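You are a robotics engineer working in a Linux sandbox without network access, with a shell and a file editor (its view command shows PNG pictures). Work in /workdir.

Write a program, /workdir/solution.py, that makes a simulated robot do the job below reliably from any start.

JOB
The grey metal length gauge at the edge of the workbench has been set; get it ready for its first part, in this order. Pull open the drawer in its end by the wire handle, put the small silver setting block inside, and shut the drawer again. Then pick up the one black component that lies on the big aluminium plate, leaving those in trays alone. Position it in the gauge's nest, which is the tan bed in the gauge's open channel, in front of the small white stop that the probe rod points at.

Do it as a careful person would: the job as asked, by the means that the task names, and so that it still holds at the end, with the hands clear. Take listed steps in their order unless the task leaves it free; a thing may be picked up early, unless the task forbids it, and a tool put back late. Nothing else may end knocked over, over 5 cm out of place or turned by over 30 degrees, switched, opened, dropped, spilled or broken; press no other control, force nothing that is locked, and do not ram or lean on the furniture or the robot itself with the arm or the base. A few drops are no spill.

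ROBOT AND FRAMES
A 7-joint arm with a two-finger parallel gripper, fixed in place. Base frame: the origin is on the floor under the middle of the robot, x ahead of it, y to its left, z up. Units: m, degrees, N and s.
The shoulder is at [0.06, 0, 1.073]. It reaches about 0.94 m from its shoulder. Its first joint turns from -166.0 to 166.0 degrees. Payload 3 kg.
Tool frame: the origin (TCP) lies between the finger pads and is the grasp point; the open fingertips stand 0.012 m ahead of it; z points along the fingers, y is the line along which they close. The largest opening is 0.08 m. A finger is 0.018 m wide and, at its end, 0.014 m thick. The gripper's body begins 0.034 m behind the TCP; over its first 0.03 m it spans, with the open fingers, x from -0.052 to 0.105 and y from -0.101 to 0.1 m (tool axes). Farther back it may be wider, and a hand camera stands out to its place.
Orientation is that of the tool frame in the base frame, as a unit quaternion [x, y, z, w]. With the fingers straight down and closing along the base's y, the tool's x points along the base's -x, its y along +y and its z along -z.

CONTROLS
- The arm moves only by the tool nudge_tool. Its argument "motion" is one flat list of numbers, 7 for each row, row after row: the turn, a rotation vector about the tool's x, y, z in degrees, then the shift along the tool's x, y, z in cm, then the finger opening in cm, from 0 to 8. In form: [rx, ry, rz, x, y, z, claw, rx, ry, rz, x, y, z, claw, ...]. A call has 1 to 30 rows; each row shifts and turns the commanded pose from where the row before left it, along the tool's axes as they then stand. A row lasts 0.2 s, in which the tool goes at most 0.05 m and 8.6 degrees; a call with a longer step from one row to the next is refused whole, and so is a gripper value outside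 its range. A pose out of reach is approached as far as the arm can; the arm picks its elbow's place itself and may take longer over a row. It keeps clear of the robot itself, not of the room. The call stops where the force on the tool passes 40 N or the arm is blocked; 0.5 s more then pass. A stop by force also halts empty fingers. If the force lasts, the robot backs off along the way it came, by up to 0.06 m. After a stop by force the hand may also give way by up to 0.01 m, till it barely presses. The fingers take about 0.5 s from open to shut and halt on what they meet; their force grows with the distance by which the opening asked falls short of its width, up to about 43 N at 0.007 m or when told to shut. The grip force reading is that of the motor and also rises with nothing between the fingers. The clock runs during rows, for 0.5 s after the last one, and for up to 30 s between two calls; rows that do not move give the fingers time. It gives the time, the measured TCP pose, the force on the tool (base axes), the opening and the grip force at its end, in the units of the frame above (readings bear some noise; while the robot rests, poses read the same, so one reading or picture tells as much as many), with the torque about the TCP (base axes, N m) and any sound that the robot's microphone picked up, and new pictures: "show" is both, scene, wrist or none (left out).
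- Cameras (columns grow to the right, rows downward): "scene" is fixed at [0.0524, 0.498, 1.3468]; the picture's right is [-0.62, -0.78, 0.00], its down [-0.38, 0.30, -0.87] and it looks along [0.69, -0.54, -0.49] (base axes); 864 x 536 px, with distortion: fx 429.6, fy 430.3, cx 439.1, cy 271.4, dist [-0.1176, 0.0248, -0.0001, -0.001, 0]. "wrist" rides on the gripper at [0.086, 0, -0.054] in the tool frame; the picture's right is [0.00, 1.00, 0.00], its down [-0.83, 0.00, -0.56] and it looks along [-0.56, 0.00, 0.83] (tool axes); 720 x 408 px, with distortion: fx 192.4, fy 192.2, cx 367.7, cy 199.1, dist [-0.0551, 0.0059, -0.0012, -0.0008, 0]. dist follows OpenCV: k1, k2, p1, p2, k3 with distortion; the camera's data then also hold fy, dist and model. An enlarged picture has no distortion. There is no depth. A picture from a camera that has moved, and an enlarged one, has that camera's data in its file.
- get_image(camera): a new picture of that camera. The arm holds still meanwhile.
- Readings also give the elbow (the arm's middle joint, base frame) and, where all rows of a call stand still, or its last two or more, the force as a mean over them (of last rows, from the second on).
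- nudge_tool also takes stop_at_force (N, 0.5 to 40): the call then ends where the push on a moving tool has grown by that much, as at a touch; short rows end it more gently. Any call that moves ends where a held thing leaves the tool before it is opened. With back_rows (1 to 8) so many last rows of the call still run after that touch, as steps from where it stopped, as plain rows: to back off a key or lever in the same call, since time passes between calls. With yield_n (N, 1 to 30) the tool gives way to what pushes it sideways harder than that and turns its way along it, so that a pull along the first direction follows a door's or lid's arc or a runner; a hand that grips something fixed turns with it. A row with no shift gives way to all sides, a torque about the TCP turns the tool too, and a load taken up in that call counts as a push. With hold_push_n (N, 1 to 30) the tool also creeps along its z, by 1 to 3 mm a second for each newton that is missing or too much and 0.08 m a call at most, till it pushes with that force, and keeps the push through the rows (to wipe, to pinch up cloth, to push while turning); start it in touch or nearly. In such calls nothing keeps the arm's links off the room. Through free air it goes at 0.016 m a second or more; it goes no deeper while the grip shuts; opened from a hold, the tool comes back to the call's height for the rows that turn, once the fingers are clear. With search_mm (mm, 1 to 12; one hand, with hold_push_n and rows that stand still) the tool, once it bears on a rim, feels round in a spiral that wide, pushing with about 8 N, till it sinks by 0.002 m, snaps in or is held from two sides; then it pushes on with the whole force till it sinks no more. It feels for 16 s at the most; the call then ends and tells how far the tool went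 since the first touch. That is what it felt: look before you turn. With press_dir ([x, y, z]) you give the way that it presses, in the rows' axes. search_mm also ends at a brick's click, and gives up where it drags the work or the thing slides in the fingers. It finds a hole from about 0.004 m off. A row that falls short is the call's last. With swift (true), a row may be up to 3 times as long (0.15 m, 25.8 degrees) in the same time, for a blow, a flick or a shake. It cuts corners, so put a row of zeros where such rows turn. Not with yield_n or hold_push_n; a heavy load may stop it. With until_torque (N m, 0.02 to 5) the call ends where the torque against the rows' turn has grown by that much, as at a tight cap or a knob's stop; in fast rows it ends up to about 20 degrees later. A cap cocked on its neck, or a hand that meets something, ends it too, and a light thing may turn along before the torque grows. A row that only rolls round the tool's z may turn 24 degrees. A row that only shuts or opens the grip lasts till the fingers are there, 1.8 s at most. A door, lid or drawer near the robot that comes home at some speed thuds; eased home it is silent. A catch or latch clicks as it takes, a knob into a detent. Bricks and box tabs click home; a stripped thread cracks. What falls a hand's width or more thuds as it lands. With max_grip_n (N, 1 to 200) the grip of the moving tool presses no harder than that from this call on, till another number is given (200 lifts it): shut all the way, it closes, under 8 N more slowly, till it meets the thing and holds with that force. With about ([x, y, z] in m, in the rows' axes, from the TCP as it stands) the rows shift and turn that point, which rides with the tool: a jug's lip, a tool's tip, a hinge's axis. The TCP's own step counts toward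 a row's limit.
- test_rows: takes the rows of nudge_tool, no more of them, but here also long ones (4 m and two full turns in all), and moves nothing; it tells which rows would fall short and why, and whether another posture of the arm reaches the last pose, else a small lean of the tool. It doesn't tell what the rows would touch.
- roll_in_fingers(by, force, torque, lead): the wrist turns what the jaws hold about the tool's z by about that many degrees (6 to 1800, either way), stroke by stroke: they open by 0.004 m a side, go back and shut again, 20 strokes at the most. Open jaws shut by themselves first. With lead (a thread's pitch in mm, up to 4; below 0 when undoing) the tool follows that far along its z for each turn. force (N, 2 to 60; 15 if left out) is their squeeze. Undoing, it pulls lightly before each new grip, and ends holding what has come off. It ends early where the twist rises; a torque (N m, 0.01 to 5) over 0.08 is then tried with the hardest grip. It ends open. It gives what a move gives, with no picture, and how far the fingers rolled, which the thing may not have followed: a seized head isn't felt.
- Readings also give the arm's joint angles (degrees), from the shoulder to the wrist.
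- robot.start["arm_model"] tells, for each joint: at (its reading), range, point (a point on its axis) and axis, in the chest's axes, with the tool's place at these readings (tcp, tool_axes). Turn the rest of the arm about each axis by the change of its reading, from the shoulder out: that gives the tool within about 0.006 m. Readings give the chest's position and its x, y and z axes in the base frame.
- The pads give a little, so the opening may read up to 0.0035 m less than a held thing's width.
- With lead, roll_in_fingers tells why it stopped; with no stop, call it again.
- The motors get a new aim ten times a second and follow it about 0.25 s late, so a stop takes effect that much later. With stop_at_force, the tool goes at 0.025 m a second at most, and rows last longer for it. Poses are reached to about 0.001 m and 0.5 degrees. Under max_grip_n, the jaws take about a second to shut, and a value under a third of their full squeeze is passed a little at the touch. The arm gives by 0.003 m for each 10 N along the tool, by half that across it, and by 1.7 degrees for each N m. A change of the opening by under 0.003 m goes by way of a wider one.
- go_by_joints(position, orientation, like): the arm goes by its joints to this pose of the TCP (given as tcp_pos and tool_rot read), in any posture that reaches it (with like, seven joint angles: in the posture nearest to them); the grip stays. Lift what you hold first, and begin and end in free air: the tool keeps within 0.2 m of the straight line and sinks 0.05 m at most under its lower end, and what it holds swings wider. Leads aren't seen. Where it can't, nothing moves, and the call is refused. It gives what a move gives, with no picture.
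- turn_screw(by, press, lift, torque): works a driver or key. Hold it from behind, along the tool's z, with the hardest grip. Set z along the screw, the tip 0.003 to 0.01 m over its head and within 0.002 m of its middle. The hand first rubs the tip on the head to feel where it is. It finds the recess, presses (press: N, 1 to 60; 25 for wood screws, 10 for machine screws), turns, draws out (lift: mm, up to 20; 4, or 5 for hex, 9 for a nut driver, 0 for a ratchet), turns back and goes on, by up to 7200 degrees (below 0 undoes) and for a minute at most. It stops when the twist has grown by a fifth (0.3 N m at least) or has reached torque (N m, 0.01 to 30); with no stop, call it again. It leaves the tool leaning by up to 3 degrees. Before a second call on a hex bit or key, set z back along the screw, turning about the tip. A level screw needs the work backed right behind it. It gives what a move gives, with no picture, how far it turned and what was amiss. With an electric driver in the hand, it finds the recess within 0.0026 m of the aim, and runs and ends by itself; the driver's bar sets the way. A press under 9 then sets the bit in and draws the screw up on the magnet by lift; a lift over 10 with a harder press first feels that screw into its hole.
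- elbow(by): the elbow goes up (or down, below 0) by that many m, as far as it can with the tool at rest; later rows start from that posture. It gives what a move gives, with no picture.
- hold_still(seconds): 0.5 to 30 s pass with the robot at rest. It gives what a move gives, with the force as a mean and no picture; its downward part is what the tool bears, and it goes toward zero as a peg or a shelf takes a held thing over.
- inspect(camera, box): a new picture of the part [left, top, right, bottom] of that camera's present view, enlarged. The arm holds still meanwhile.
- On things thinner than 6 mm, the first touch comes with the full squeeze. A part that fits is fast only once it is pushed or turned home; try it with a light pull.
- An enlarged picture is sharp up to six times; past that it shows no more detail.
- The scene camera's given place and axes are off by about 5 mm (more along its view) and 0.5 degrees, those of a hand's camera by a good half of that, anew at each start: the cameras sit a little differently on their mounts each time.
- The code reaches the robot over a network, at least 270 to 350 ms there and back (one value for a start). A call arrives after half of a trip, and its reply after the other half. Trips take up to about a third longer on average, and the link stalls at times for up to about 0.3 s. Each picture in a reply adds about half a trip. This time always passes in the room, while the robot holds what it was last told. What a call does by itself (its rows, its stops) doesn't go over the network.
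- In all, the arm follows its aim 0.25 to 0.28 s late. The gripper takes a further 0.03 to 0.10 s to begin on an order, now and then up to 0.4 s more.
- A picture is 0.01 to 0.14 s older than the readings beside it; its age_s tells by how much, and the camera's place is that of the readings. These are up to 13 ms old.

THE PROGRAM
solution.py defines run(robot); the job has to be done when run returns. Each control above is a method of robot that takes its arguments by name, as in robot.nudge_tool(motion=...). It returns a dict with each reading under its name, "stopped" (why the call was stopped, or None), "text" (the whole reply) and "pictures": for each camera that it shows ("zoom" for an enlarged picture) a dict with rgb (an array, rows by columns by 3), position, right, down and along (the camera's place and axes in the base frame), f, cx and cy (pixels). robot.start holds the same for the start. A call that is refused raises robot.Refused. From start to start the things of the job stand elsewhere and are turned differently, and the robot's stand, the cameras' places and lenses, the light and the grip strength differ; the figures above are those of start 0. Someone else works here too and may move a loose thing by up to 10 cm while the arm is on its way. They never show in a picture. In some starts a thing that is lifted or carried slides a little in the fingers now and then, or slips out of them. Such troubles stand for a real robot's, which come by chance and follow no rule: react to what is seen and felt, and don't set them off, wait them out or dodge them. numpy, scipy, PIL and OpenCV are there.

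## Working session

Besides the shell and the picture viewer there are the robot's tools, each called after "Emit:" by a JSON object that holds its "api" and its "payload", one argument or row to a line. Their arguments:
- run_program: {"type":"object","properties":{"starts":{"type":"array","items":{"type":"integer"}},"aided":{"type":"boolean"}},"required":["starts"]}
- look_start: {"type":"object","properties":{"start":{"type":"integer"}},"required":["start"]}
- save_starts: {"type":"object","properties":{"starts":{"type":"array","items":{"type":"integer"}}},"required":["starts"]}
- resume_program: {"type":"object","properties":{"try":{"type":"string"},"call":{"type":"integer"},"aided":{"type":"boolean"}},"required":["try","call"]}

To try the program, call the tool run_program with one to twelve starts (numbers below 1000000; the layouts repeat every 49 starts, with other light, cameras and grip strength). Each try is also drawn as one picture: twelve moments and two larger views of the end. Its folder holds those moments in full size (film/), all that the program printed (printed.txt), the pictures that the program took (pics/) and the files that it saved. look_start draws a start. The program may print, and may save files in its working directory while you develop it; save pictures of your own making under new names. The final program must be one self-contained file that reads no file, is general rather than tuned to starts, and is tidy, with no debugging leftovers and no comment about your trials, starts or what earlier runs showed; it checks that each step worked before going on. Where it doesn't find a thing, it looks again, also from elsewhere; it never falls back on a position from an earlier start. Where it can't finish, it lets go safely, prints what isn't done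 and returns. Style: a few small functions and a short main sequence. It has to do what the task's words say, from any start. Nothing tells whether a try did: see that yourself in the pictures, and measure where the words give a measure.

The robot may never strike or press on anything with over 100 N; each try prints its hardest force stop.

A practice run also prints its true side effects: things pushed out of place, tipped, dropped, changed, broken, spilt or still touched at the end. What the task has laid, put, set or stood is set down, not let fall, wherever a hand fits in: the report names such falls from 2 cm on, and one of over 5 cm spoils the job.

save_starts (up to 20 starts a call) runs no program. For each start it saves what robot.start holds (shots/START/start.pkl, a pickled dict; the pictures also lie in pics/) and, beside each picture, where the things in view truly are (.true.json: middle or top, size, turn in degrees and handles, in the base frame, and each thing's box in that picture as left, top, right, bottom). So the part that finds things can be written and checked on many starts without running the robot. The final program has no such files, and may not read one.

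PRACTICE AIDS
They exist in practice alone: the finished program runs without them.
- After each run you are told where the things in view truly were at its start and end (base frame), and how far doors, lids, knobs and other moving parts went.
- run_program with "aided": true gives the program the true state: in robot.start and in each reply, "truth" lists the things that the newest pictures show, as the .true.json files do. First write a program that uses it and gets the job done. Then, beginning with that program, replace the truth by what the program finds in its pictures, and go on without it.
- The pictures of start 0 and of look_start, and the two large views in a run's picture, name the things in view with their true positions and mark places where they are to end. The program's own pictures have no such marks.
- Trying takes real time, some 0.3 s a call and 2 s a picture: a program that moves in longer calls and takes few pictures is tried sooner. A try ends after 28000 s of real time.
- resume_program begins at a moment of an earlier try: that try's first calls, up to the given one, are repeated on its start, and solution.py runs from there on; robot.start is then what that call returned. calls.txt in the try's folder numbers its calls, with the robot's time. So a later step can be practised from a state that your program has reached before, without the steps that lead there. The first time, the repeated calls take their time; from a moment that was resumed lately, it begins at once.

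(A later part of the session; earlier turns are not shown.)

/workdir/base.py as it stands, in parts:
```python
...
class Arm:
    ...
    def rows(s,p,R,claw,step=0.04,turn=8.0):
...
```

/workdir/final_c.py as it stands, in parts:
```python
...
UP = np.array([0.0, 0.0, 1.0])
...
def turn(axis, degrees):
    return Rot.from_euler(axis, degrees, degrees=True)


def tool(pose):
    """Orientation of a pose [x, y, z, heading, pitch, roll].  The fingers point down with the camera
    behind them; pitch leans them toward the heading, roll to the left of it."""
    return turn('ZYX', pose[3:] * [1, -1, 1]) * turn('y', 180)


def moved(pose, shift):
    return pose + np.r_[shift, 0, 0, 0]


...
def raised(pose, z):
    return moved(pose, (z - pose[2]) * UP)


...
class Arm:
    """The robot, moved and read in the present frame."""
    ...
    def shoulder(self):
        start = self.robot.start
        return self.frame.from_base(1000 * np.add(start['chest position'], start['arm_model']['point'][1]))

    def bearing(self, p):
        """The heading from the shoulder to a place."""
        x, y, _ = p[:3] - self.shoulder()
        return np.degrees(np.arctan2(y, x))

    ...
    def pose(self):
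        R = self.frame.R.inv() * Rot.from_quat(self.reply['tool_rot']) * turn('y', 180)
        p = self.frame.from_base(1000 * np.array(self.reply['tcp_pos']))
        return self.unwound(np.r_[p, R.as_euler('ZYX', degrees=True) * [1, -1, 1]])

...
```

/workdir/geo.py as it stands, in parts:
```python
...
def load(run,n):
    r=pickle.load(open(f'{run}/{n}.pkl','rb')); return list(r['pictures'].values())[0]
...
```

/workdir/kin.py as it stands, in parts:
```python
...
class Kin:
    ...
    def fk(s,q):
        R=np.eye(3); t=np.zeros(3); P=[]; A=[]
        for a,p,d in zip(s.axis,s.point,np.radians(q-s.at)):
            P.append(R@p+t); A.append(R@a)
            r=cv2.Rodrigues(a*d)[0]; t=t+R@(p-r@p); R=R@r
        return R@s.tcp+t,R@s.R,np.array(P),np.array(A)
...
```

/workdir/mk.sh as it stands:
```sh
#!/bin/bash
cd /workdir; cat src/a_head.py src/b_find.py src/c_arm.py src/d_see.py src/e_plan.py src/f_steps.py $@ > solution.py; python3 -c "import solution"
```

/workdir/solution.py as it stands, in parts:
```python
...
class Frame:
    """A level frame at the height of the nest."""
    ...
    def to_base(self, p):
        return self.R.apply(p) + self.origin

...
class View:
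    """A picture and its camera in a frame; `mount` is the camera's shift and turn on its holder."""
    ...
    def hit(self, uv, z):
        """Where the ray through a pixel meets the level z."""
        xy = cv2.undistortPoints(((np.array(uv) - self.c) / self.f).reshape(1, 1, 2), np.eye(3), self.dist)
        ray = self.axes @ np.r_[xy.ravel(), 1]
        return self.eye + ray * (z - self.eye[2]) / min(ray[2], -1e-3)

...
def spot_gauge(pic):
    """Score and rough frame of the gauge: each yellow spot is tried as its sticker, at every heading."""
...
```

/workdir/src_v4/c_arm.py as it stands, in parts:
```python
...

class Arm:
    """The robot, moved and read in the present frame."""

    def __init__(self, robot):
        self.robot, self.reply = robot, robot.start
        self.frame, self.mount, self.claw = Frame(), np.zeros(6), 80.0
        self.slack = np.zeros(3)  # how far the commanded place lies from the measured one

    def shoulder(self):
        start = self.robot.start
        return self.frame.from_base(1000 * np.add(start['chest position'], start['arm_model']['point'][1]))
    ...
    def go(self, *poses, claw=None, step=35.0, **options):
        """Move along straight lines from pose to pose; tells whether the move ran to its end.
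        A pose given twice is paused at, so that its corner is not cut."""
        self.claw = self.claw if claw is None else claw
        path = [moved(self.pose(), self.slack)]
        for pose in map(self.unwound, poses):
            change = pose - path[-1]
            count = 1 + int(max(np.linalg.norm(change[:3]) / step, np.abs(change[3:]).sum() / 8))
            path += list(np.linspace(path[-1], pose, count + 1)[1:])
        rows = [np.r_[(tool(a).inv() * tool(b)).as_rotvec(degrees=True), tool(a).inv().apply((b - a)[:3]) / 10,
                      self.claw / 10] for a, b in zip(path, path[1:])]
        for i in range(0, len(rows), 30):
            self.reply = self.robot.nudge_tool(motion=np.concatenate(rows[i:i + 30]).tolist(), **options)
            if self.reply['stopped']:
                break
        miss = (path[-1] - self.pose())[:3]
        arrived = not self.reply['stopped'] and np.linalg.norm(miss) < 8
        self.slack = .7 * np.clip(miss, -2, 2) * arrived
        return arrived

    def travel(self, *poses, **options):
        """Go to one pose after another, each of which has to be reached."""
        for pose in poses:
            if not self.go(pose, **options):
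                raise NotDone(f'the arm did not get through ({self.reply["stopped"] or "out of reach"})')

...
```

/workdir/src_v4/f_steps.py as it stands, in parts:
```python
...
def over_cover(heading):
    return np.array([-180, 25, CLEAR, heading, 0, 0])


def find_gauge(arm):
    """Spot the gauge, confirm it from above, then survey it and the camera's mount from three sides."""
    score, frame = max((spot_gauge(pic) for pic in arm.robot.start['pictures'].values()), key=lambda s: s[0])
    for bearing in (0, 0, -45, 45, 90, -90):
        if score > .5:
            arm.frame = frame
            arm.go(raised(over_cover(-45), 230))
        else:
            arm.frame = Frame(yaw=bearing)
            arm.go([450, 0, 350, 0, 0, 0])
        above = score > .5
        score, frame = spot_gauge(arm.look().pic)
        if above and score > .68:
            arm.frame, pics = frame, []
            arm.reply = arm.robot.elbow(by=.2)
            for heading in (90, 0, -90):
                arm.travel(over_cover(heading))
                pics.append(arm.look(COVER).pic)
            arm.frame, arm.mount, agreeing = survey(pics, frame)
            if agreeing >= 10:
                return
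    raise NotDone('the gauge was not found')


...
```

View /workdir/runs/044_start6055/film.png

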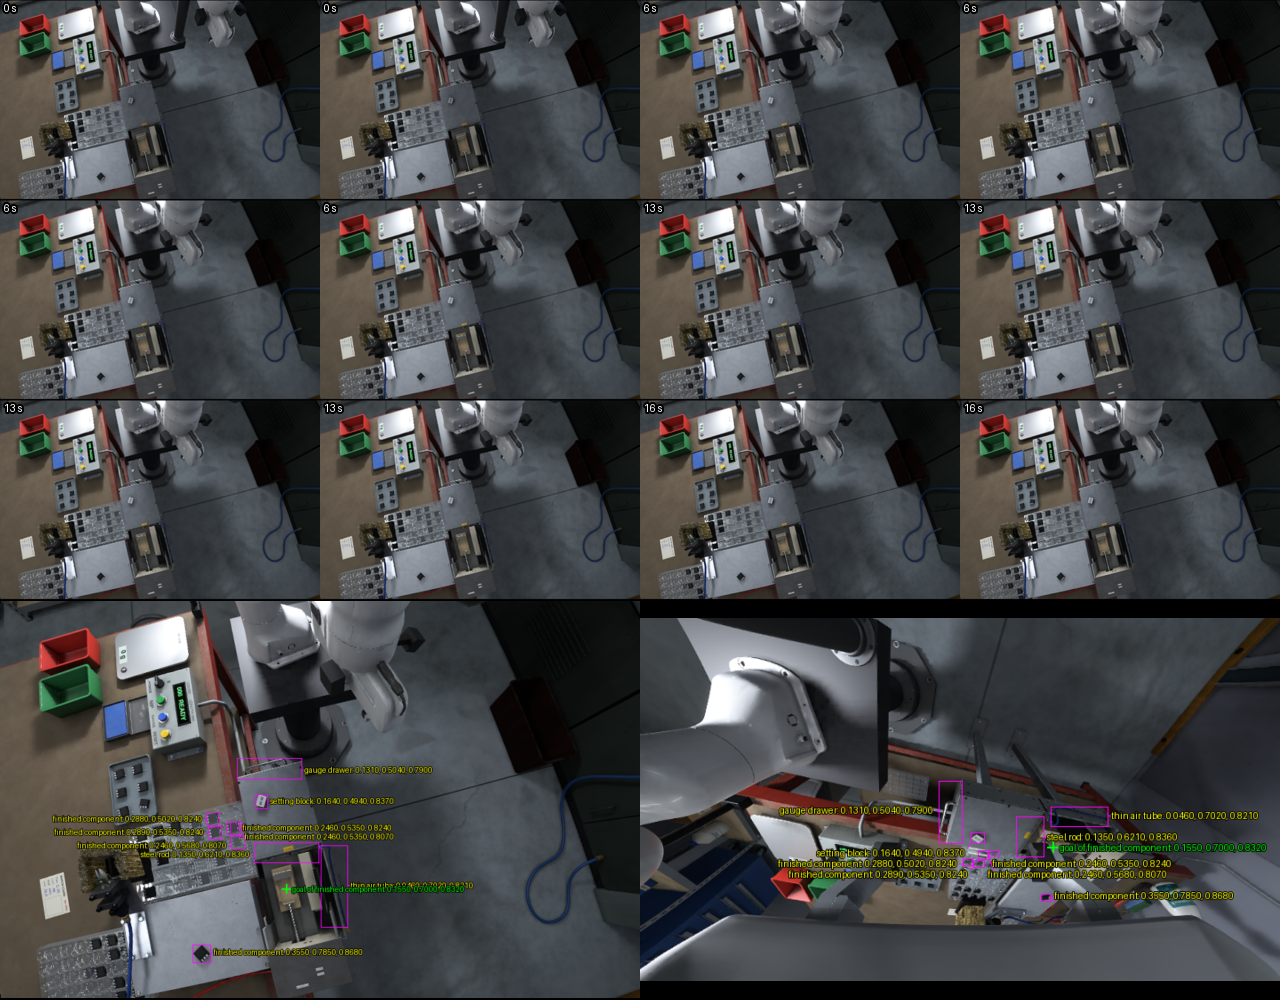

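```bash
cd /workdir && python3 - <<'E'
import pickle,glob,json,numpy as np
from solution import *
np.set_printoptions(suppress=True,linewidth=200)
for n in list(range(49))+[5036,6055]:
    st=pickle.load(open(f'shots/{n}/start.pkl','rb'))
    s,f=max((spot_gauge(p) for p in st['pictures'].values()),key=lambda s:s[0])
    t=np.array(st['tcp_pos']); g=f.to_base([-180,25,0])/1000
    print(n,'tcp',t.round(2),'b',int(np.degrees(np.arctan2(t[1],t[0]-.06))),'goal b',int(np.degrees(np.arctan2(g[1],g[0]-.06))),'cam',st['pictures']['scene']['position'].round(2),'q',np.round(st['joint angles']).astype(int),'z',st['chest position'][2])
st=pickle.load(open('shots/6055/start.pkl','rb'))
v=View(st['pictures']['scene'],Frame())
for name,uv in dict(post=(480,100),c1=(500,122),c2=(335,160),base=(380,55)).items(): print(name,v.hit(uv,740-832).round())
E
```

```text
0 tcp [0.49 0.09 1.15] b 11 goal b -25 cam [0.05 0.5  1.35] q [ 10 -22   1 130   0  72  11] z 1.073
1 tcp [0.42 0.31 1.09] b 41 goal b 26 cam [0.05 0.65 1.35] q [ 39 -14   2 131   0  63  41] z 1.0731
2 tcp [0.46 0.06 1.14] b 9 goal b 26 cam [0.05 0.5  1.35] q [  7 -27   2 136   1  71   8] z 1.073
3 tcp [ 0.34 -0.29  1.13] b -45 goal b -43 cam [ 0.4  -0.5   1.35] q [-24 -30 -19 138 -10  70 -37] z 1.0732
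4 tcp [ 0.39 -0.29  1.14] b -41 goal b -68 cam [ 0.22 -0.65  1.51] q [ -6 -25 -30 131 -13  71 -30] z 1.073
5 tcp [0.44 0.21 1.09] b 29 goal b 26 cam [0.05 0.65 1.51] q [ 28 -21   1 138   0  62  29] z 1.0728
6 tcp [0.17 0.43 1.16] b 75 goal b 71 cam [0.4  0.5  1.35] q [ 73 -20   2 127   1  73  75] z 1.073
7 tcp [0.29 0.48 1.11] b 64 goal b 41 cam [0.4  0.5  1.51] q [ 62  -4   2 117   0  67  64] z 1.073
8 tcp [ 0.4  -0.3   1.05] b -41 goal b -68 cam [0.22 0.65 1.35] q [ 10 -22 -49 137 -19  60 -27] z 1.0731
9 tcp [ 0.22 -0.32  1.13] b -63 goal b -67 cam [0.4  0.65 1.35] q [-62 -36  -1 145  -1  72 -63] z 1.0731
10 tcp [ 0.27 -0.48  1.08] b -66 goal b -17 cam [0.05 0.65 1.51] q [-64  -5  -3 122   0  62 -66] z 1.073
11 tcp [0.27 0.47 1.1 ] b 66 goal b 77 cam [0.05 0.65 1.35] q [ 66  -7   0 122   0  65  66] z 1.0729
12 tcp [ 0.26 -0.36  1.07] b -60 goal b -75 cam [ 0.4  -0.65  1.51] q [-59 -23  -1 142  -1  61 -60] z 1.073
13 tcp [ 0.15 -0.47  1.06] b -78 goal b -72 cam [ 0.4  -0.5   1.51] q [-77 -11  -2 132   0  58 -79] z 1.0732
14 tcp [0.46 0.19 1.14] b 24 goal b 78 cam [0.05 0.5  1.35] q [ 15 -20   9 130   3  70  22] z 1.073
15 tcp [0.35 0.44 1.09] b 56 goal b 62 cam [0.22 0.5  1.35] q [ 57  -4   0 122   0  63  57] z 1.073
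16 tcp [0.18 0.33 1.08] b 71 goal b 82 cam [0.05 0.5  1.51] q [ 70 -35   1 151   1  64  70] z 1.0731
17 tcp [0.31 0.31 1.14] b 51 goal b 79 cam [0.05 0.5  1.51] q [ 63 -29 -10 138  -5  71  56] z 1.0731
18 tcp [0.45 0.12 1.14] b 17 goal b 18 cam [0.22 0.5  1.51] q [ 15 -28   2 136   1  72  17] z 1.073
19 tcp [-0.09  0.4   1.14] b 110 goal b 74 cam [0.22 0.65 1.51] q [ 96 -25  13 134   6  71 106] z 1.073
20 tcp [ 0.23 -0.47  1.08] b -70 goal b -20 cam [0.05 0.5  1.35] q [-68  -9  -3 127   0  62 -70] z 1.0731
21 tcp [ 0.32 -0.36  1.09] b -54 goal b -31 cam [0.05 0.5  1.51] q [  0 -28 -48 134 -23  67 -36] z 1.0731
22 tcp [0.39 0.01 1.05] b 1 goal b -20 cam [0.05 0.65 1.51] q [  8 -39  -6 158  -4  61   5] z 1.073
23 tcp [0.26 0.42 1.08] b 64 goal b 81 cam [0.05 0.5  1.35] q [ 64 -15   0 133   0  62  64] z 1.073
24 tcp [ 0.39 -0.29  1.06] b -40 goal b -71 cam [ 0.22 -0.65  1.51] q [  8 -26 -45 139 -21  62 -24] z 1.0729
25 tcp [0.5  0.02 1.11] b 2 goal b -9 cam [ 0.05 -0.5   1.51] q [  3 -20   0 134   0  66   3] z 1.073
26 tcp [0.53 0.15 1.13] b 18 goal b 8 cam [0.05 0.65 1.51] q [ 17 -12   1 123   0  69  18] z 1.0729
27 tcp [ 0.53 -0.05  1.16] b -6 goal b -17 cam [0.22 0.5  1.35] q [ -4 -16  -2 124   0  73  -6] z 1.0729
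28 tcp [0.38 0.3  1.12] b 43 goal b 82 cam [0.05 0.65 1.51] q [ 43 -21   0 133   0  68  44] z 1.0729
29 tcp [-0.06 -0.41  1.05] b -105 goal b -76 cam [ 0.4  -0.5   1.51] q [-105  -20   -1  143    0   57 -106] z 1.0732
30 tcp [0.38 0.15 1.05] b 24 goal b 28 cam [0.22 0.65 1.35] q [ 24 -34   1 155   1  60  24] z 1.073
31 tcp [ 0.23 -0.4   1.13] b -67 goal b -68 cam [ 0.4  -0.5   1.51] q [-66 -23  -1 133   0  69 -67] z 1.073
32 tcp [0.34 0.45 1.06] b 58 goal b 75 cam [0.05 0.5  1.35] q [ 58  -3   0 124   0  59  58] z 1.0731
33 tcp [ 0.48 -0.22  1.12] b -27 goal b -34 cam [ 0.4  -0.5   1.51] q [ 20 -20 -43 126 -14  69 -16] z 1.0729
34 tcp [0.46 0.17 1.11] b 23 goal b 23 cam [0.22 0.5  1.51] q [ 23 -22   0 135   0  67  23] z 1.073
35 tcp [0.35 0.33 1.06] b 48 goal b 75 cam [0.05 0.5  1.51] q [ 48 -17   0 139   0  59  49] z 1.073
36 tcp [ 0.4  -0.13  1.1 ] b -21 goal b 27 cam [0.05 0.5  1.35] q [-20 -35  -1 148  -1  67 -20] z 1.073
37 tcp [0.31 0.44 1.05] b 60 goal b 75 cam [0.05 0.65 1.51] q [ 58  -6   2 128   0  57  60] z 1.0728
38 tcp [0.37 0.42 1.07] b 53 goal b 72 cam [0.05 0.5  1.51] q [ 53  -4   1 124   0  60  54] z 1.0731
39 tcp [0.43 0.21 1.05] b 29 goal b 71 cam [0.22 0.5  1.51] q [ 29 -19   0 143   0  57  29] z 1.073
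40 tcp [0.4  0.09 1.08] b 14 goal b 68 cam [0.4  0.5  1.51] q [ 14 -36   0 152   0  64  14] z 1.0732
41 tcp [0.54 0.05 1.11] b 5 goal b 18 cam [0.4  0.65 1.35] q [  6 -13   0 128   0  65   6] z 1.073
42 tcp [0.18 0.49 1.14] b 76 goal b 69 cam [0.4  0.65 1.35] q [ 76 -10   0 120   0  70  77] z 1.0731
43 tcp [0.56 0.05 1.05] b 5 goal b 47 cam [0.4  0.5  1.51] q [  5  -7   0 130   0  57   6] z 1.0731
44 tcp [0.1  0.55 1.13] b 85 goal b 39 cam [ 0.4  -0.5   1.51] q [ 78  -2   8 112   0  70  86] z 1.073
45 tcp [ 0.37 -0.3   1.1 ] b -44 goal b -19 cam [0.05 0.5  1.35] q [  6 -30 -45 136 -22  68 -26] z 1.073
46 tcp [ 0.36 -0.32  1.07] b -46 goal b -72 cam [ 0.05 -0.65  1.51] q [  4 -27 -47 137 -22  64 -29] z 1.0729
47 tcp [0.46 0.2  1.08] b 26 goal b 27 cam [0.22 0.5  1.51] q [ 26 -18   1 137   0  61  26] z 1.0729
48 tcp [0.4  0.11 1.11] b 17 goal b 30 cam [0.22 0.65 1.35] q [ 17 -37   1 148   1  69  17] z 1.0729
5036 tcp [0.24 0.34 1.05] b 61 goal b 71 cam [0.05 0.5  1.51] q [ 61 -27   1 149   0  58  61] z 1.0729
6055 tcp [-0.18  0.37  1.07] b 122 goal b 82 cam [0.05 0.65 1.5 ] q [ 53 -42  61 136  38  72  93] z 1.0729
post [-169.  173.  -92.]
c1 [-195.  236.  -92.]
c2 [163. 231. -92.]
base [ 15.   2. -92.]
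```

View /workdir/shots/6055/pics/000_wrist.png

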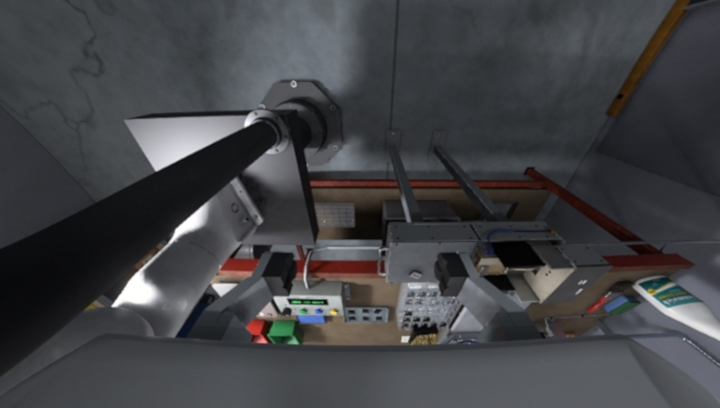

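```bash
cd /workdir && cat > src/x_post.py <<'E'

def _rows(arm, poses):
    path = [arm.pose()] + [np.array(p, float) for p in poses]
    out = []
    for a, b in zip(path, path[1:]):
        n = 1 + int(abs(b[3] - a[3]) / 90)
        pts = np.linspace(a, b, n + 1)
        out += [np.r_[(tool(a).inv() * tool(b)).as_rotvec(degrees=True), tool(a).inv().apply((b - a)[:3]) / 10, 8] for a, b in zip(pts, pts[1:])]
    return np.concatenate(out).tolist()

def _run(robot):
    arm = Arm(robot)
    here = arm.pose(); print(here.round())
    goal = np.array([130, 520, 230, 45, 0, 0.])
    def test(tag, poses):
        try:
            r = robot.test_rows(motion=_rows(arm, poses)); print(tag, '->', r['text'][:420].replace('\n', ' | '))
            return r
        except robot.Refused as e: print(tag, 'refused', e)
    r = test('direct', [goal]); print({k: v for k, v in r.items() if k != 'text'})
    for dz in (-100, 150, 300, 450):
        test(f'up{dz}', [moved(here, dz * UP), raised(goal, here[2] + dz), goal])
    test('out', [[-230, 600, 240, 0, 0, 0], goal])
    test('round', [[-340, 0, 300, 90, 0, 0], [-220, -280, 300, 135, 0, 0], [60, -400, 300, 180, 0, 0]])
    q = tool(goal).as_quat().tolist(); p = (arm.frame.to_base(goal[:3]) / 1000).tolist()
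    for kw in (dict(like=[82, 0, 0, 120, 0, 60, 37]), {}):
        try:
            arm.reply = robot.go_by_joints(position=p, orientation=q, **kw); print('joints', kw, arm.reply['text']); break
        except robot.Refused as e:
            print('refused', kw, e)
E
./mk.sh src/dbg.py src/x_post.py
```

```text
(no output)
```

Emit:
{"api": "run_program", "payload": {
  "starts": [6055]
}}

```text
start 6055: the program ran to its end; ended at 3 s after 9 calls; force stops 0; side effects: none; picture: runs/048_start6055/film.png
truly, at the start (base frame, m): gauge drawer middle [0.131, 0.504, 0.79], slid to 0.0 (shut 0.0, open 0.15); setting block middle [0.164, 0.494, 0.837], turned 61.0 degrees; finished component middle [0.355, 0.785, 0.868], turned -148.0 degrees; gauge nest top [0.155, 0.7, 0.832], turned 90.0 degrees
truly, at the end (base frame, m): gauge drawer middle [0.131, 0.504, 0.79], slid to 0.0 (shut 0.0, open 0.15); setting block middle [0.164, 0.494, 0.837], turned 61.0 degrees; finished component middle [0.355, 0.785, 0.868], turned -148.0 degrees; gauge nest top [0.155, 0.7, 0.832], turned 90.0 degrees
truly, parts that move: gauge drawer slides from 0 (shut) to 150 (open) mm: 0 at the start, 0 to 0 on the way, 0 at the end
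[-178.  370.  240.    0.   -0.    0.]
direct -> would fall short: row 1 (row 1: the arm would meet the robot's body; short by 0.232 m and 31.0 degrees; another posture of the arm reaches the last pose)
{'stopped': None, 'would fall short': "row 1 (row 1: the arm would meet the robot's body; short by 0.232 m and 31.0 degrees; another posture of the arm reaches the last pose)", 'pictures': {}}
up-100 -> would fall short: row 2, 3 (row 2: the arm would meet the robot's body; short by 0.23 m and 31.0 degrees; another posture of the arm reaches the last pose)
up150 -> would fall short: row 2, 3 (row 2: the arm would meet the robot's body; short by 0.269 m and 35.0 degrees; another posture of the arm reaches the last pose)
up300 -> would fall short: row 1, 2, 3 (row 1: the arm would meet the robot's body; short by 0.138 m and 0.0 degrees; another posture of the arm reaches the last pose)
up450 -> would fall short: row 1, 2, 3 (row 1: the arm would meet the robot's body; short by 0.288 m and 0.0 degrees; another posture of the arm reaches the last pose)
out -> would fall short: row 1, 2 (row 1: the arm would meet the robot's body; short by 0.033 m and 0.0 degrees; another posture of the arm reaches the last pose)
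round -> would fall short: row 1, 2, 3, 4 (row 1: the arm would meet the robot's body; short by 0.147 m and 32.0 degrees; another posture of the arm reaches the last pose)
refused {'like': [82, 0, 0, 120, 0, 60, 37]} it found no way there; nothing moved
refused {} it found no way there; nothing moved
```

```bash
cd /workdir && python3 - <<'E'
import pickle,glob,json,numpy as np
from solution import *
np.set_printoptions(suppress=True,linewidth=200)
st=pickle.load(open('shots/6055/start.pkl','rb'))
v=View(st['pictures']['scene'],Frame()); w=View(st['pictures']['wrist'],Frame())
for z in (-150,-120,-92,-60): print(z+832,v.hit((480,100),z).round(),w.hit((265,131),z).round())
from kin import Kin
k=Kin(st)
for q in ([53.06, -41.65, 60.61, 135.89, 37.53, 72.01, 92.69],[12,-86,63,131,68,107,41]):
    x,R,P,A=k.fk(np.array(q,float)); print(x.round(3)); print(P.round(3)); print(A[4].round(2))
E
python3 - <<'E'
import sys; sys.path.insert(0,'/workdir')
import inspect, mont; print(inspect.getsource(mont))
E
```

```text
682 [-186.  137. -150.] [-150.  134. -150.]
712 [-177.  156. -120.] [-158.  150. -120.]
740 [-169.  173.  -92.] [-165.  164.  -92.]
772 [-160.  193.  -60.] [-173.  181.  -60.]
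[-0.178  0.37   1.072]
[[ 0.06   0.     1.073]
 [ 0.06   0.     1.073]
 [-0.066 -0.168  1.309]
 [-0.106 -0.1    1.336]
 [-0.174  0.282  1.279]
 [-0.174  0.282  1.279]
 [-0.178  0.37   1.172]]
[-0.04  0.95 -0.31]
[-0.079  0.421  1.068]
[[ 0.06   0.     1.073]
 [ 0.06   0.     1.073]
 [-0.248 -0.065  1.095]
 [-0.261  0.007  1.132]
 [-0.129  0.348  1.275]
 [-0.129  0.348  1.275]
 [-0.08   0.422  1.168]]
[0.52 0.8  0.3 ]
import pickle,cv2,numpy as np,sys
def mont(ims,cols,sc):
    ims=[cv2.resize(i,None,fx=sc,fy=sc,interpolation=cv2.INTER_AREA) for i in ims]
    while len(ims)%cols: ims.append(ims[0]*0)
    return np.vstack([np.hstack(ims[i:i+cols]) for i in range(0,len(ims),cols)])
if __name__=='__main__':
  for cam in('scene','wrist'):
    for k,(a,b) in enumerate([(0,16),(16,32),(32,49)]):
        ims=[]
        for s in range(a,b):
            im=pickle.load(open(f'shots/{s}/start.pkl','rb'))['pictures'][cam]['rgb'][...,::-1].copy()
            cv2.putText(im,str(s),(10,40),0,1.3,(0,255,255),3); ims.append(im)
        cv2.imwrite(f'v/m_{cam}{k}.png',mont(ims,4,0.55 if cam=='scene' else .66))
```

Emit:
{"api": "save_starts", "payload": {
  "starts": [9828,9877,9926,9975,10024,10073,10122,10171,10220,10269,9816,9865,9914,9963,10012,9823,9872,9921,9970,10019]
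}}

```text
shots/9828: start.pkl, pics/000_scene.true.json, pics/000_wrist.true.json
shots/9877: start.pkl, pics/000_scene.true.json, pics/000_wrist.true.json
shots/9926: start.pkl, pics/000_scene.true.json, pics/000_wrist.true.json
shots/9975: start.pkl, pics/000_scene.true.json, pics/000_wrist.true.json
shots/10024: start.pkl, pics/000_scene.true.json, pics/000_wrist.true.json
shots/10073: start.pkl, pics/000_scene.true.json, pics/000_wrist.true.json
shots/10122: start.pkl, pics/000_scene.true.json, pics/000_wrist.true.json
shots/10171: start.pkl, pics/000_scene.true.json, pics/000_wrist.true.json
shots/10220: start.pkl, pics/000_scene.true.json, pics/000_wrist.true.json
shots/10269: start.pkl, pics/000_scene.true.json, pics/000_wrist.true.json
shots/9816: start.pkl, pics/000_scene.true.json, pics/000_wrist.true.json
shots/9865: start.pkl, pics/000_scene.true.json, pics/000_wrist.true.json
shots/9914: start.pkl, pics/000_scene.true.json, pics/000_wrist.true.json
shots/9963: start.pkl, pics/000_scene.true.json, pics/000_wrist.true.json
shots/10012: start.pkl, pics/000_scene.true.json, pics/000_wrist.true.json
shots/9823: start.pkl, pics/000_scene.true.json, pics/000_wrist.true.json
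shots/9872: start.pkl, pics/000_scene.true.json, pics/000_wrist.true.json
shots/9921: start.pkl, pics/000_scene.true.json, pics/000_wrist.true.json
shots/9970: start.pkl, pics/000_scene.true.json, pics/000_wrist.true.json
shots/10019: start.pkl, pics/000_scene.true.json, pics/000_wrist.true.json
```

```bash
cd /workdir && cat > t_starts.py <<'E'
import pickle,glob,json,sys,numpy as np
from solution import *
np.set_printoptions(suppress=True,linewidth=200)
ns=sorted(int(p.split('/')[1]) for p in glob.glob('shots/*/start.pkl'))
for n in ns:
    if n<int(sys.argv[1]): continue
    st=pickle.load(open(f'shots/{n}/start.pkl','rb'))
    t=np.array(st['tcp_pos']); b=int(np.degrees(np.arctan2(t[1],t[0]-.06)))
    if abs(b)<int(sys.argv[2]): continue
    print(n,n%49,'tcp',t.round(2),'b',b,'cam',st['pictures']['scene']['position'].round(2),'q',np.round(st['joint angles']).astype(int),'elbow',np.round(st['elbow'],2))
E
python3 t_starts.py 9000 0
```

```text
9816 16 tcp [0.33 0.35 1.08] b 52 cam [0.22 0.65 1.5 ] q [ 58 -18  -6 137  -2  61  54] elbow [ 0.06 -0.02  1.4 ]
9823 23 tcp [-0.22  0.51  1.15] b 118 cam [0.22 0.5  1.51] q [125   4  -6 101   0  75 118] elbow [0.   0.09 1.38]
9828 28 tcp [0.25 0.46 1.09] b 67 cam [0.05 0.5  1.51] q [ 67 -10   1 127   0  62  67] elbow [0.07 0.03 1.4 ]
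9865 16 tcp [0.37 0.42 1.06] b 53 cam [0.05 0.5  1.35] q [ 53  -4   0 124   0  59  54] elbow [0.1  0.05 1.39]
9872 23 tcp [0.32 0.33 1.15] b 51 cam [0.05 0.5  1.51] q [ 50 -25   2 133   1  72  51] elbow [ 0.02 -0.04  1.4 ]
9877 28 tcp [0.32 0.39 1.1 ] b 56 cam [0.05 0.5  1.51] q [ 56 -14   0 130   0  64  56] elbow [0.06 0.   1.4 ]
9914 16 tcp [-0.09  0.45  1.12] b 108 cam [0.22 0.65 1.51] q [ 70 -18  34 127  11  69  99] elbow [ 0.01 -0.02  1.39]
9921 23 tcp [0.01 0.42 1.13] b 96 cam [0.05 0.65 1.51] q [ 60 -29  31 134  16  72  83] elbow [-0.02 -0.06  1.38]
9926 28 tcp [0.44 0.21 1.06] b 29 cam [0.22 0.65 1.51] q [ 28 -19   2 141   1  58  29] elbow [ 0.04 -0.01  1.4 ]
9963 16 tcp [0.3  0.48 1.12] b 63 cam [0.05 0.5  1.51] q [ 62  -5   2 117   0  68  64] elbow [0.08 0.05 1.39]
9970 23 tcp [0.37 0.42 1.06] b 54 cam [0.05 0.65 1.51] q [ 54  -4   0 125   0  59  54] elbow [0.1  0.05 1.39]
9975 28 tcp [0.22 0.43 1.1 ] b 69 cam [0.05 0.5  1.35] q [ 69 -16   0 132   0  64  69] elbow [ 0.06 -0.01  1.4 ]
10012 16 tcp [-0.09  0.46  1.05] b 108 cam [0.22 0.65 1.51] q [ 60 -14  46 133  12  58  99] elbow [-0.    0.01  1.39]
10019 23 tcp [0.33 0.35 1.12] b 52 cam [0.05 0.65 1.51] q [ 52 -20   1 132   0  68  52] elbow [ 0.04 -0.02  1.4 ]
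10024 28 tcp [0.16 0.34 1.09] b 73 cam [0.05 0.5  1.35] q [ 72 -36   1 150   1  66  73] elbow [ 0.02 -0.12  1.38]
10073 28 tcp [0.08 0.55 1.06] b 87 cam [0.22 0.65 1.34] q [ 87   1   0 120   0  60  88] elbow [0.06 0.08 1.39]
10122 28 tcp [0.04 0.53 1.07] b 91 cam [0.22 0.5  1.34] q [ 74  -4  17 123   1  61  91] elbow [0.05 0.06 1.4 ]
10171 28 tcp [-0.01  0.5   1.16] b 98 cam [0.05 0.5  1.5 ] q [ 38 -19  54 117  16  74  86] elbow [-0.02  0.02  1.39]
10220 28 tcp [0.25 0.37 1.15] b 62 cam [0.05 0.5  1.51] q [  1 -43  48 131  30  82  35] elbow [-0.12  0.06  1.34]
10269 28 tcp [-0.14  0.35  1.12] b 119 cam [0.22 0.65 1.51] q [ 64 -42  46 138  29  76  94] elbow [-0.07 -0.13  1.35]
```

```bash
cd /workdir && cat > src/x_post.py <<'E'

def _rows(arm, poses):
    path = [arm.pose()] + [np.array(p, float) for p in poses]
    out = [np.r_[(tool(a).inv() * tool(b)).as_rotvec(degrees=True), tool(a).inv().apply((b - a)[:3]) / 10, 8] for a, b in zip(path, path[1:])]
    return np.concatenate(out).tolist()

def _run(robot):
    arm = Arm(robot)
    here = arm.pose(); print(here.round())
    goal = np.array([130, 520, 230, 45, 0, 0.])
    S = arm.shoulder(); b0 = arm.bearing(here); r0 = np.hypot(*(here[:3] - S)[:2])
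    def polar(b, r, z, h):
        return np.r_[S[:2] + turn('z', b).apply([r, 0, 0])[:2], z, b + h, 0, 0]
    def test(tag, poses):
        try:
            r = robot.test_rows(motion=_rows(arm, poses)); print(tag, len(poses), '->', r['text'][:300].replace('\n', ' | '))
            return r
        except robot.Refused as e: print(tag, 'refused', e)
    h0 = here[3] - b0
    for back in (180, 200):
      for r, z in ((150, 480), (180, 480), (150, 560), (120, 560), (180, 400)):
        for h in (0, -90):
            P = [polar(b, r0, here[2], hh) for b, hh in zip(np.linspace(b0, back, 5)[1:], np.linspace(h0, h, 5)[1:])]
            P += [polar(back, 330, z, h), polar(back, r, z, h)] + [polar(b, r, z, h) for b in np.linspace(back, 82, 7)[1:]] + [polar(82, 400, 400, h), goal]
            test((back, r, z, h), P)
E
./mk.sh src/dbg.py src/x_post.py
```

```text
(no output)
```

Emit:
{"api": "run_program", "payload": {
  "starts": [6055]
}}

```text
start 6055: the program ran to its end; ended at 7 s after 20 calls; force stops 0; side effects: none; picture: runs/050_start6055/film.png
truly, at the start (base frame, m): gauge drawer middle [0.131, 0.504, 0.79], slid to 0.0 (shut 0.0, open 0.15); setting block middle [0.164, 0.494, 0.837], turned 61.0 degrees; finished component middle [0.355, 0.785, 0.868], turned -148.0 degrees; gauge nest top [0.155, 0.7, 0.832], turned 90.0 degrees
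truly, at the end (base frame, m): gauge drawer middle [0.131, 0.504, 0.79], slid to 0.0 (shut 0.0, open 0.15); setting block middle [0.164, 0.494, 0.837], turned 61.0 degrees; finished component middle [0.355, 0.785, 0.868], turned -148.0 degrees; gauge nest top [0.155, 0.7, 0.832], turned 90.0 degrees
truly, parts that move: gauge drawer slides from 0 (shut) to 150 (open) mm: 0 at the start, 0 to 0 on the way, 0 at the end
ees; another posture of the arm reaches the last pose)
(180, 120, 560, 0) 14 -> every row is in reach
(180, 120, 560, -90) 14 -> would fall short: row 9, 10, 11, 12, 13, 14 (row 9: the arm would meet the robot's body; short by 0.015 m and 6.0 degrees; another posture of the arm reaches the last pose)
(180, 180, 400, 0) 14 -> would fall short: row 9, 10, 11, 12, 13, 14 (row 9: the arm would meet the robot's body; short by 0.033 m and 10.0 degrees; another posture of the arm reaches the last pose)
(180, 180, 400, -90) 14 -> would fall short: row 8, 9, 10, 11, 12, 13, 14 (row 8: the arm would meet the robot's body; short by 0.018 m and 5.0 degrees; another posture of the arm reaches the last pose)
(200, 150, 480, 0) 14 -> would fall short: row 9 (row 9: the arm would meet the robot's body; short by 0.024 m and 10.0 degrees; another posture of the arm reaches the last pose)
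(200, 150, 480, -90) 14 -> would fall short: row 9, 10 (row 9: the arm would meet the robot's body; short by 0.02 m and 7.0 degrees; another posture of the arm reaches the last pose)
(200, 180, 480, 0) 14 -> would fall short: row 9, 10, 11, 12, 13, 14 (row 9: the arm would meet the robot's body; short by 0.053 m and 17.0 degrees; another posture of the arm reaches the last pose)
(200, 180, 480, -90) 14 -> would fall short: row 9, 10, 11, 12, 13, 14 (row 9: the arm would meet the robot's body; short by 0.051 m and 16.0 degrees; another posture of the arm reaches the last pose)
(200, 150, 560, 0) 14 -> would fall short: row 8, 9, 10, 11 (row 8: the arm would meet the robot's body; short by 0.007 m and 2.0 degrees; another posture of the arm reaches the last pose)
(200, 150, 560, -90) 14 -> would fall short: row 9, 10, 11, 12, 13, 14 (row 9: the arm would meet the robot's body; short by 0.03 m and 12.0 degrees; another posture of the arm reaches the last pose)
(200, 120, 560, 0) 14 -> every row is in reach
(200, 120, 560, -90) 14 -> would fall short: row 10, 11, 12, 13, 14 (row 10: the arm would meet the robot's body; short by 0.034 m and 16.0 degrees; another posture of the arm reaches the last pose)
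(200, 180, 400, 0) 14 -> would fall short: row 9, 10, 11, 12, 13, 14 (row 9: the arm would meet the robot's body; short by 0.005 m and 2.0 degrees; another posture of the arm reaches the last pose)
(200, 180, 400, -90) 14 -> would fall short: row 9, 10, 11, 12, 13, 14 (row 9: the arm would meet the robot's body; short by 0.035 m and 12.0 degrees; another posture of the arm reaches the last pose)
```

```bash
cd /workdir && cp -r src src_v5 && python3 - <<'E'
import re
p='src/c_arm.py'; s=open(p).read()
s=s.replace('''class Arm:
    """The robot, moved and read in the present frame."""
''','''def rows_along(path, claw):
    """The rows that take the tool from each pose of a path to the next."""
    return np.array([np.r_[(tool(a).inv() * tool(b)).as_rotvec(degrees=True), tool(a).inv().apply((b - a)[:3]) / 10,
                           claw / 10] for a, b in zip(path, path[1:])])


class Arm:
    """The robot, moved and read in the present frame."""
''')
s=s.replace('''        rows = [np.r_[(tool(a).inv() * tool(b)).as_rotvec(degrees=True), tool(a).inv().apply((b - a)[:3]) / 10,
                      self.claw / 10] for a, b in zip(path, path[1:])]
        for i in range(0, len(rows), 30):
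            self.reply = self.robot.nudge_tool(motion=np.concatenate(rows[i:i + 30]).tolist(), **options)
''','''        rows = rows_along(path, self.claw)
        for i in range(0, len(rows), 30):
            self.reply = self.robot.nudge_tool(motion=rows[i:i + 30].ravel().tolist(), **options)
''')
s=s.replace('''    def travel(self, *poses, **options):
''','''    def can_go(self, *poses):
        """Whether the arm would get from pose to pose; nothing moves."""
        path = [self.pose(), *map(self.unwound, poses)]
        path = [pose for a, b in zip(path, path[1:]) for pose in (a, (a + b) / 2)] + path[-1:]
        return not self.robot.test_rows(motion=rows_along(path, self.claw).ravel().tolist()).get('would fall short')

    def travel(self, *poses, **options):
''')
open(p,'w').write(s)
p='src/f_steps.py'; s=open(p).read()
s=s.replace('''def find_gauge(arm):
''','''def inside_post(arm, goal):
    """A way from behind the scene camera's post: swing clear of it, fold up, and pass between it and the shoulder."""
    here, shoulder = arm.pose(), arm.shoulder()
    start, end = arm.bearing(here), arm.bearing(goal)
    back = start + 60 * np.sign(start - end)
    stations = [(bearing, np.linalg.norm((here[:3] - shoulder)[:2]), here[2]) for bearing in np.linspace(start, back, 4)[1:]]
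    stations += [(back, 330, 560), *((bearing, 120, 560) for bearing in np.linspace(back, end, 7)), (end, 400, 400)]
    return [np.r_[shoulder[:2] + turn('z', bearing).apply([radius, 0, 0])[:2], z, bearing, 0, 0]
            for bearing, radius, z in stations]


def set_out(arm, goal):
    """Go to a pose from wherever the hand hangs: straight if the robot's own body allows, else by a detour."""
    detour = inside_post(arm, goal)
    if not arm.can_go(goal) and arm.can_go(*detour, goal):
        arm.travel(*detour)
    arm.go(goal)


def find_gauge(arm):
''')
s=s.replace("arm.go(raised(over_cover(-45), 230))","set_out(arm, raised(over_cover(-45), 230))")
s=s.replace("arm.go([450, 0, 350, 0, 0, 0])","set_out(arm, np.array([450, 0, 350, 0, 0, 0]))")
open(p,'w').write(s)
E
cat > src/x_post.py <<'E'

def _run(robot):
    arm = Arm(robot)
    _cg = Arm.can_go
    def cg(s, *p):
        r = _cg(s, *p); print('can_go', len(p), r); return r
    Arm.can_go = cg
    try: find_gauge(arm); print('found', np.round(arm.reply['joint angles']), arm.reply['elbow'])
    except NotDone as e: print(e)
E
./mk.sh src/dbg.py src/x_post.py
python3 -c "
L=[28,16,23,17,14,11]; print([l+49*k for k in range(210,220) for l in (28,23)]); print([l+49*k for k in range(220,225) for l in (16,17,14,11)]); print([l+49*k for k in range(230,235) for l in (29,12,13,46)])"
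```

```text
[10318, 10313, 10367, 10362, 10416, 10411, 10465, 10460, 10514, 10509, 10563, 10558, 10612, 10607, 10661, 10656, 10710, 10705, 10759, 10754]
[10796, 10797, 10794, 10791, 10845, 10846, 10843, 10840, 10894, 10895, 10892, 10889, 10943, 10944, 10941, 10938, 10992, 10993, 10990, 10987]
[11299, 11282, 11283, 11316, 11348, 11331, 11332, 11365, 11397, 11380, 11381, 11414, 11446, 11429, 11430, 11463, 11495, 11478, 11479, 11512]
```

Emit:
{"api": "run_program", "payload": {
  "starts": [6055,10269]
}}

```text
start 6055: the program ran to its end; ended at 21 s after 25 calls; force stops 0; side effects: none; picture: runs/051_start6055/film.png
truly, at the start (base frame, m): gauge drawer middle [0.131, 0.504, 0.79], slid to 0.0 (shut 0.0, open 0.15); setting block middle [0.164, 0.494, 0.837], turned 61.0 degrees; finished component middle [0.355, 0.785, 0.868], turned -148.0 degrees; gauge nest top [0.155, 0.7, 0.832], turned 90.0 degrees
truly, at the end (base frame, m): gauge drawer middle [0.131, 0.504, 0.79], slid to 0.0 (shut 0.0, open 0.15); setting block middle [0.164, 0.494, 0.837], turned 61.0 degrees; finished component middle [0.355, 0.785, 0.868], turned -148.0 degrees; gauge nest top [0.155, 0.7, 0.832], turned 90.0 degrees; steel rod middle [0.135, 0.621, 0.836], turned 90.0 degrees; thin air tube middle [0.046, 0.702, 0.821]; finished component middle [0.246, 0.535, 0.824], turned 90.0 degrees; finished component middle [0.246, 0.535, 0.807], turned 90.0 degrees; finished component middle [0.246, 0.568, 0.807], turned 91.0 degrees; finished component middle [0.288, 0.502, 0.824], turned 89.0 degrees; finished component middle [0.289, 0.535, 0.824], turned 91.0 degrees
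truly, parts that move: gauge drawer slides from 0 (shut) to 150 (open) mm: 0 at the start, 0 to 0 on the way, 0 at the end
can_go 1 False
can_go 13 False
can_go 1 False
can_go 13 False
can_go 1 False
can_go 13 False
can_go 1 False
can_go 13 False
can_go 1 False
can_go 13 False
can_go 1 False
can_go 13 False
the gauge was not found

start 10269: the program ran to its end; ended at 11 s after 10 calls; force stops 0; side effects: none; picture: runs/051_start10269/film.png
truly, at the start (base frame, m): gauge drawer middle [0.131, 0.504, 0.79], slid to 0.0 (shut 0.0, open 0.15); setting block middle [0.164, 0.494, 0.837], turned 61.0 degrees; finished component middle [0.355, 0.785, 0.868], turned -148.0 degrees; gauge nest top [0.155, 0.7, 0.832], turned 90.0 degrees
truly, at the end (base frame, m): gauge drawer middle [0.131, 0.504, 0.79], slid to 0.0 (shut 0.0, open 0.15); setting block middle [0.164, 0.494, 0.837], turned 61.0 degrees; finished component middle [0.355, 0.785, 0.868], turned -148.0 degrees; gauge nest top [0.155, 0.7, 0.832], turned 90.0 degrees; steel rod middle [0.135, 0.621, 0.836], turned 90.0 degrees; finished component middle [0.246, 0.535, 0.824], turned 90.0 degrees; finished component middle [0.246, 0.535, 0.807], turned 90.0 degrees; thin air tube middle [0.046, 0.702, 0.821]; finished component middle [0.246, 0.568, 0.807], turned 91.0 degrees; finished component middle [0.288, 0.502, 0.824], turned 89.0 degrees; finished component middle [0.289, 0.535, 0.824], turned 91.0 degrees; finished component middle [0.289, 0.568, 0.824], turned 89.0 degrees; finished component middle [0.289, 0.601, 0.824], turned 90.0 degrees; finished component middle [0.331, 0.502, 0.824], turned 91.0 degrees; finished component middle [0.332, 0.535, 0.824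], turned 88.0 degrees; finished component middle [0.288, 0.634, 0.807], turned 89.0 degrees
truly, parts that move: gauge drawer slides from 0 (shut) to 150 (open) mm: 0 at the start, 0 to 0 on the way, 0 at the end
can_go 1 False
can_go 13 False
can_go 1 False
can_go 13 False
the arm did not get through (out of reach)
```

```bash
cd /workdir && cat runs/051_start10269/log.txt | cut -c1-220; cat runs/051_start6055/log.txt | head -5 | cut -c1-220; python3 - <<'E'
import pickle,cv2,numpy as np
from mont import mont
st=pickle.load(open('shots/10269/start.pkl','rb'))
a=st['pictures']['scene']['rgb'][...,::-1]; b=cv2.resize(st['pictures']['wrist']['rgb'][...,::-1],(864,536))
cv2.imwrite('v/s10269.png',np.hstack([a,b]))
E
```

```text
  [3] nudge t4 [-287.4  222.6  273.5] [-80.6   0.1   0.1] F [ 0.1 -0.1 -0.3] w79.8/0 [ 17 -80  58 133  60 106  45]  
  [4] pic 1 find_gauge
  [7] nudge t8 [-236.1   98.   245.1] [-56.7  -0.1   0.1] F [0.4 0.9 0.1] w79.8/0 [-11 -90  62 125  73 113  10]  
  [8] pic 2 find_gauge
  [9] elbow t10 [-229.4  105.7  245.2] [-59.7   0.    0.1] F [ 0.8  0.  -0.3] w79.8/0 [-11 -90  62 125  73 113  10]  
  [10] nudge t11 [-226.2  100.5  239.5] [-48.3  -0.2   0.1] F [-0.2  0.2  0.4] w79.8/0 [-10 -87  64 125  71 109  -1]  
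  [3] nudge t4 [-277.3  227.5  236.2] [-74.8   0.2  -0. ] F [ 0.2  0.2 -0.7] w79.9/0 [ 12 -86  63 131  68 107  41]  
  [4] pic 1 find_gauge
  [7] nudge t8 [-57.8 406.4 240.4] [14.7  0.2  0.1] F [ 1.  -0.5 -0.4] w79.9/0 [  5 -98  58 133  73 119  35]  
  [8] pic 2 find_gauge
  [11] nudge t10 [-328.2  246.5  240.3] [59.7  0.2 -0. ] F [-0.2 -0.5 -0.1] w79.9/0 [  5 -98  58 133  73 119  35]  
```

View /workdir/v/s10269.png

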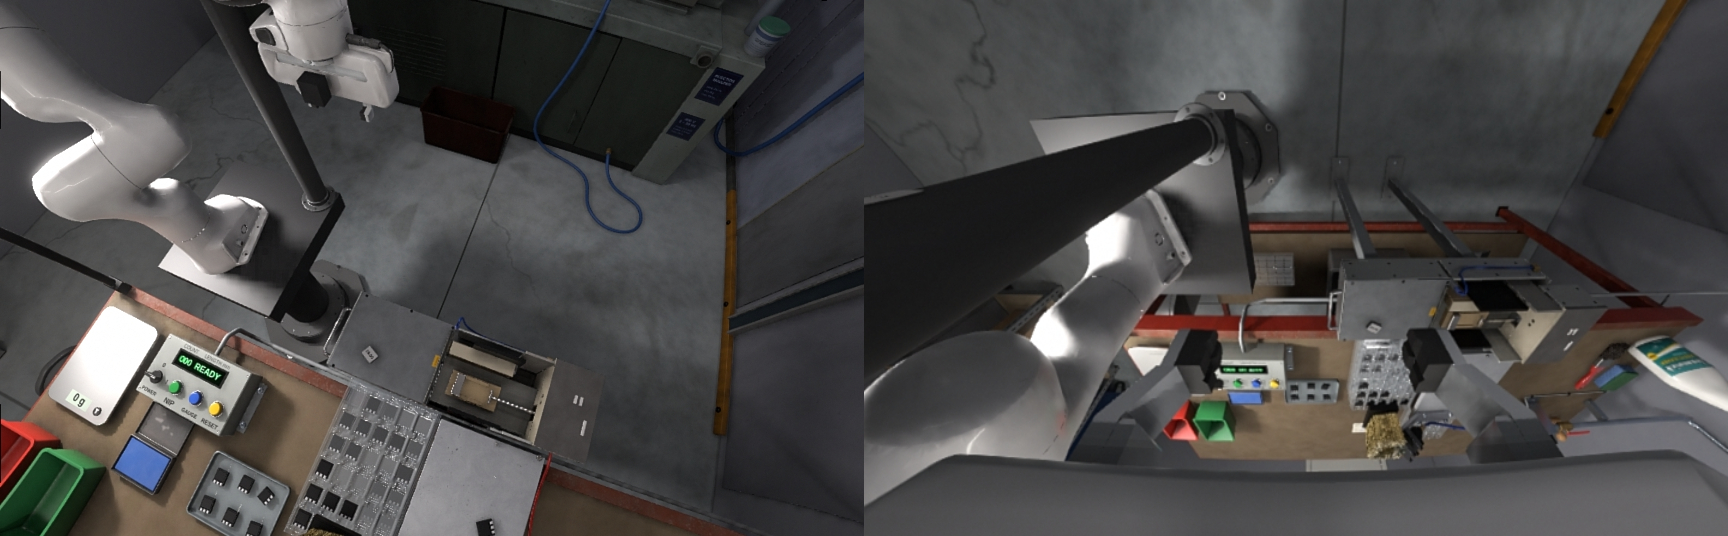

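Emit:
{"api": "save_starts", "payload": {
  "starts": [10318,10313,10367,10362,10416,10411,10465,10460,10514,10509,10563,10558,10612,10607,10661,10656,10710,10705,10759,10754]
}}

```text
shots/10318: start.pkl, pics/000_scene.true.json, pics/000_wrist.true.json
shots/10313: start.pkl, pics/000_scene.true.json, pics/000_wrist.true.json
shots/10367: start.pkl, pics/000_scene.true.json, pics/000_wrist.true.json
shots/10362: start.pkl, pics/000_scene.true.json, pics/000_wrist.true.json
shots/10416: start.pkl, pics/000_scene.true.json, pics/000_wrist.true.json
shots/10411: start.pkl, pics/000_scene.true.json, pics/000_wrist.true.json
shots/10465: start.pkl, pics/000_scene.true.json, pics/000_wrist.true.json
shots/10460: start.pkl, pics/000_scene.true.json, pics/000_wrist.true.json
shots/10514: start.pkl, pics/000_scene.true.json, pics/000_wrist.true.json
shots/10509: start.pkl, pics/000_scene.true.json, pics/000_wrist.true.json
shots/10563: start.pkl, pics/000_scene.true.json, pics/000_wrist.true.json
shots/10558: start.pkl, pics/000_scene.true.json, pics/000_wrist.true.json
shots/10612: start.pkl, pics/000_scene.true.json, pics/000_wrist.true.json
shots/10607: start.pkl, pics/000_scene.true.json, pics/000_wrist.true.json
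shots/10661: start.pkl, pics/000_scene.true.json, pics/000_wrist.true.json
shots/10656: start.pkl, pics/000_scene.true.json, pics/000_wrist.true.json
shots/10710: start.pkl, pics/000_scene.true.json, pics/000_wrist.true.json
shots/10705: start.pkl, pics/000_scene.true.json, pics/000_wrist.true.json
shots/10759: start.pkl, pics/000_scene.true.json, pics/000_wrist.true.json
shots/10754: start.pkl, pics/000_scene.true.json, pics/000_wrist.true.json
```

Emit:
{"api": "save_starts", "payload": {
  "starts": [10796,10797,10794,10791,10845,10846,10843,10840,10894,10895,10892,10889,10943,10944,10941,10938,10992,10993,10990,10987]
}}

```text
shots/10796: start.pkl, pics/000_scene.true.json, pics/000_wrist.true.json
shots/10797: start.pkl, pics/000_scene.true.json, pics/000_wrist.true.json
shots/10794: start.pkl, pics/000_scene.true.json, pics/000_wrist.true.json
shots/10791: start.pkl, pics/000_scene.true.json, pics/000_wrist.true.json
shots/10845: start.pkl, pics/000_scene.true.json, pics/000_wrist.true.json
shots/10846: start.pkl, pics/000_scene.true.json, pics/000_wrist.true.json
shots/10843: start.pkl, pics/000_scene.true.json, pics/000_wrist.true.json
shots/10840: start.pkl, pics/000_scene.true.json, pics/000_wrist.true.json
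shots/10894: start.pkl, pics/000_scene.true.json, pics/000_wrist.true.json
shots/10895: start.pkl, pics/000_scene.true.json, pics/000_wrist.true.json
shots/10892: start.pkl, pics/000_scene.true.json, pics/000_wrist.true.json
shots/10889: start.pkl, pics/000_scene.true.json, pics/000_wrist.true.json
shots/10943: start.pkl, pics/000_scene.true.json, pics/000_wrist.true.json
shots/10944: start.pkl, pics/000_scene.true.json, pics/000_wrist.true.json
shots/10941: start.pkl, pics/000_scene.true.json, pics/000_wrist.true.json
shots/10938: start.pkl, pics/000_scene.true.json, pics/000_wrist.true.json
shots/10992: start.pkl, pics/000_scene.true.json, pics/000_wrist.true.json
shots/10993: start.pkl, pics/000_scene.true.json, pics/000_wrist.true.json
shots/10990: start.pkl, pics/000_scene.true.json, pics/000_wrist.true.json
shots/10987: start.pkl, pics/000_scene.true.json, pics/000_wrist.true.json
```

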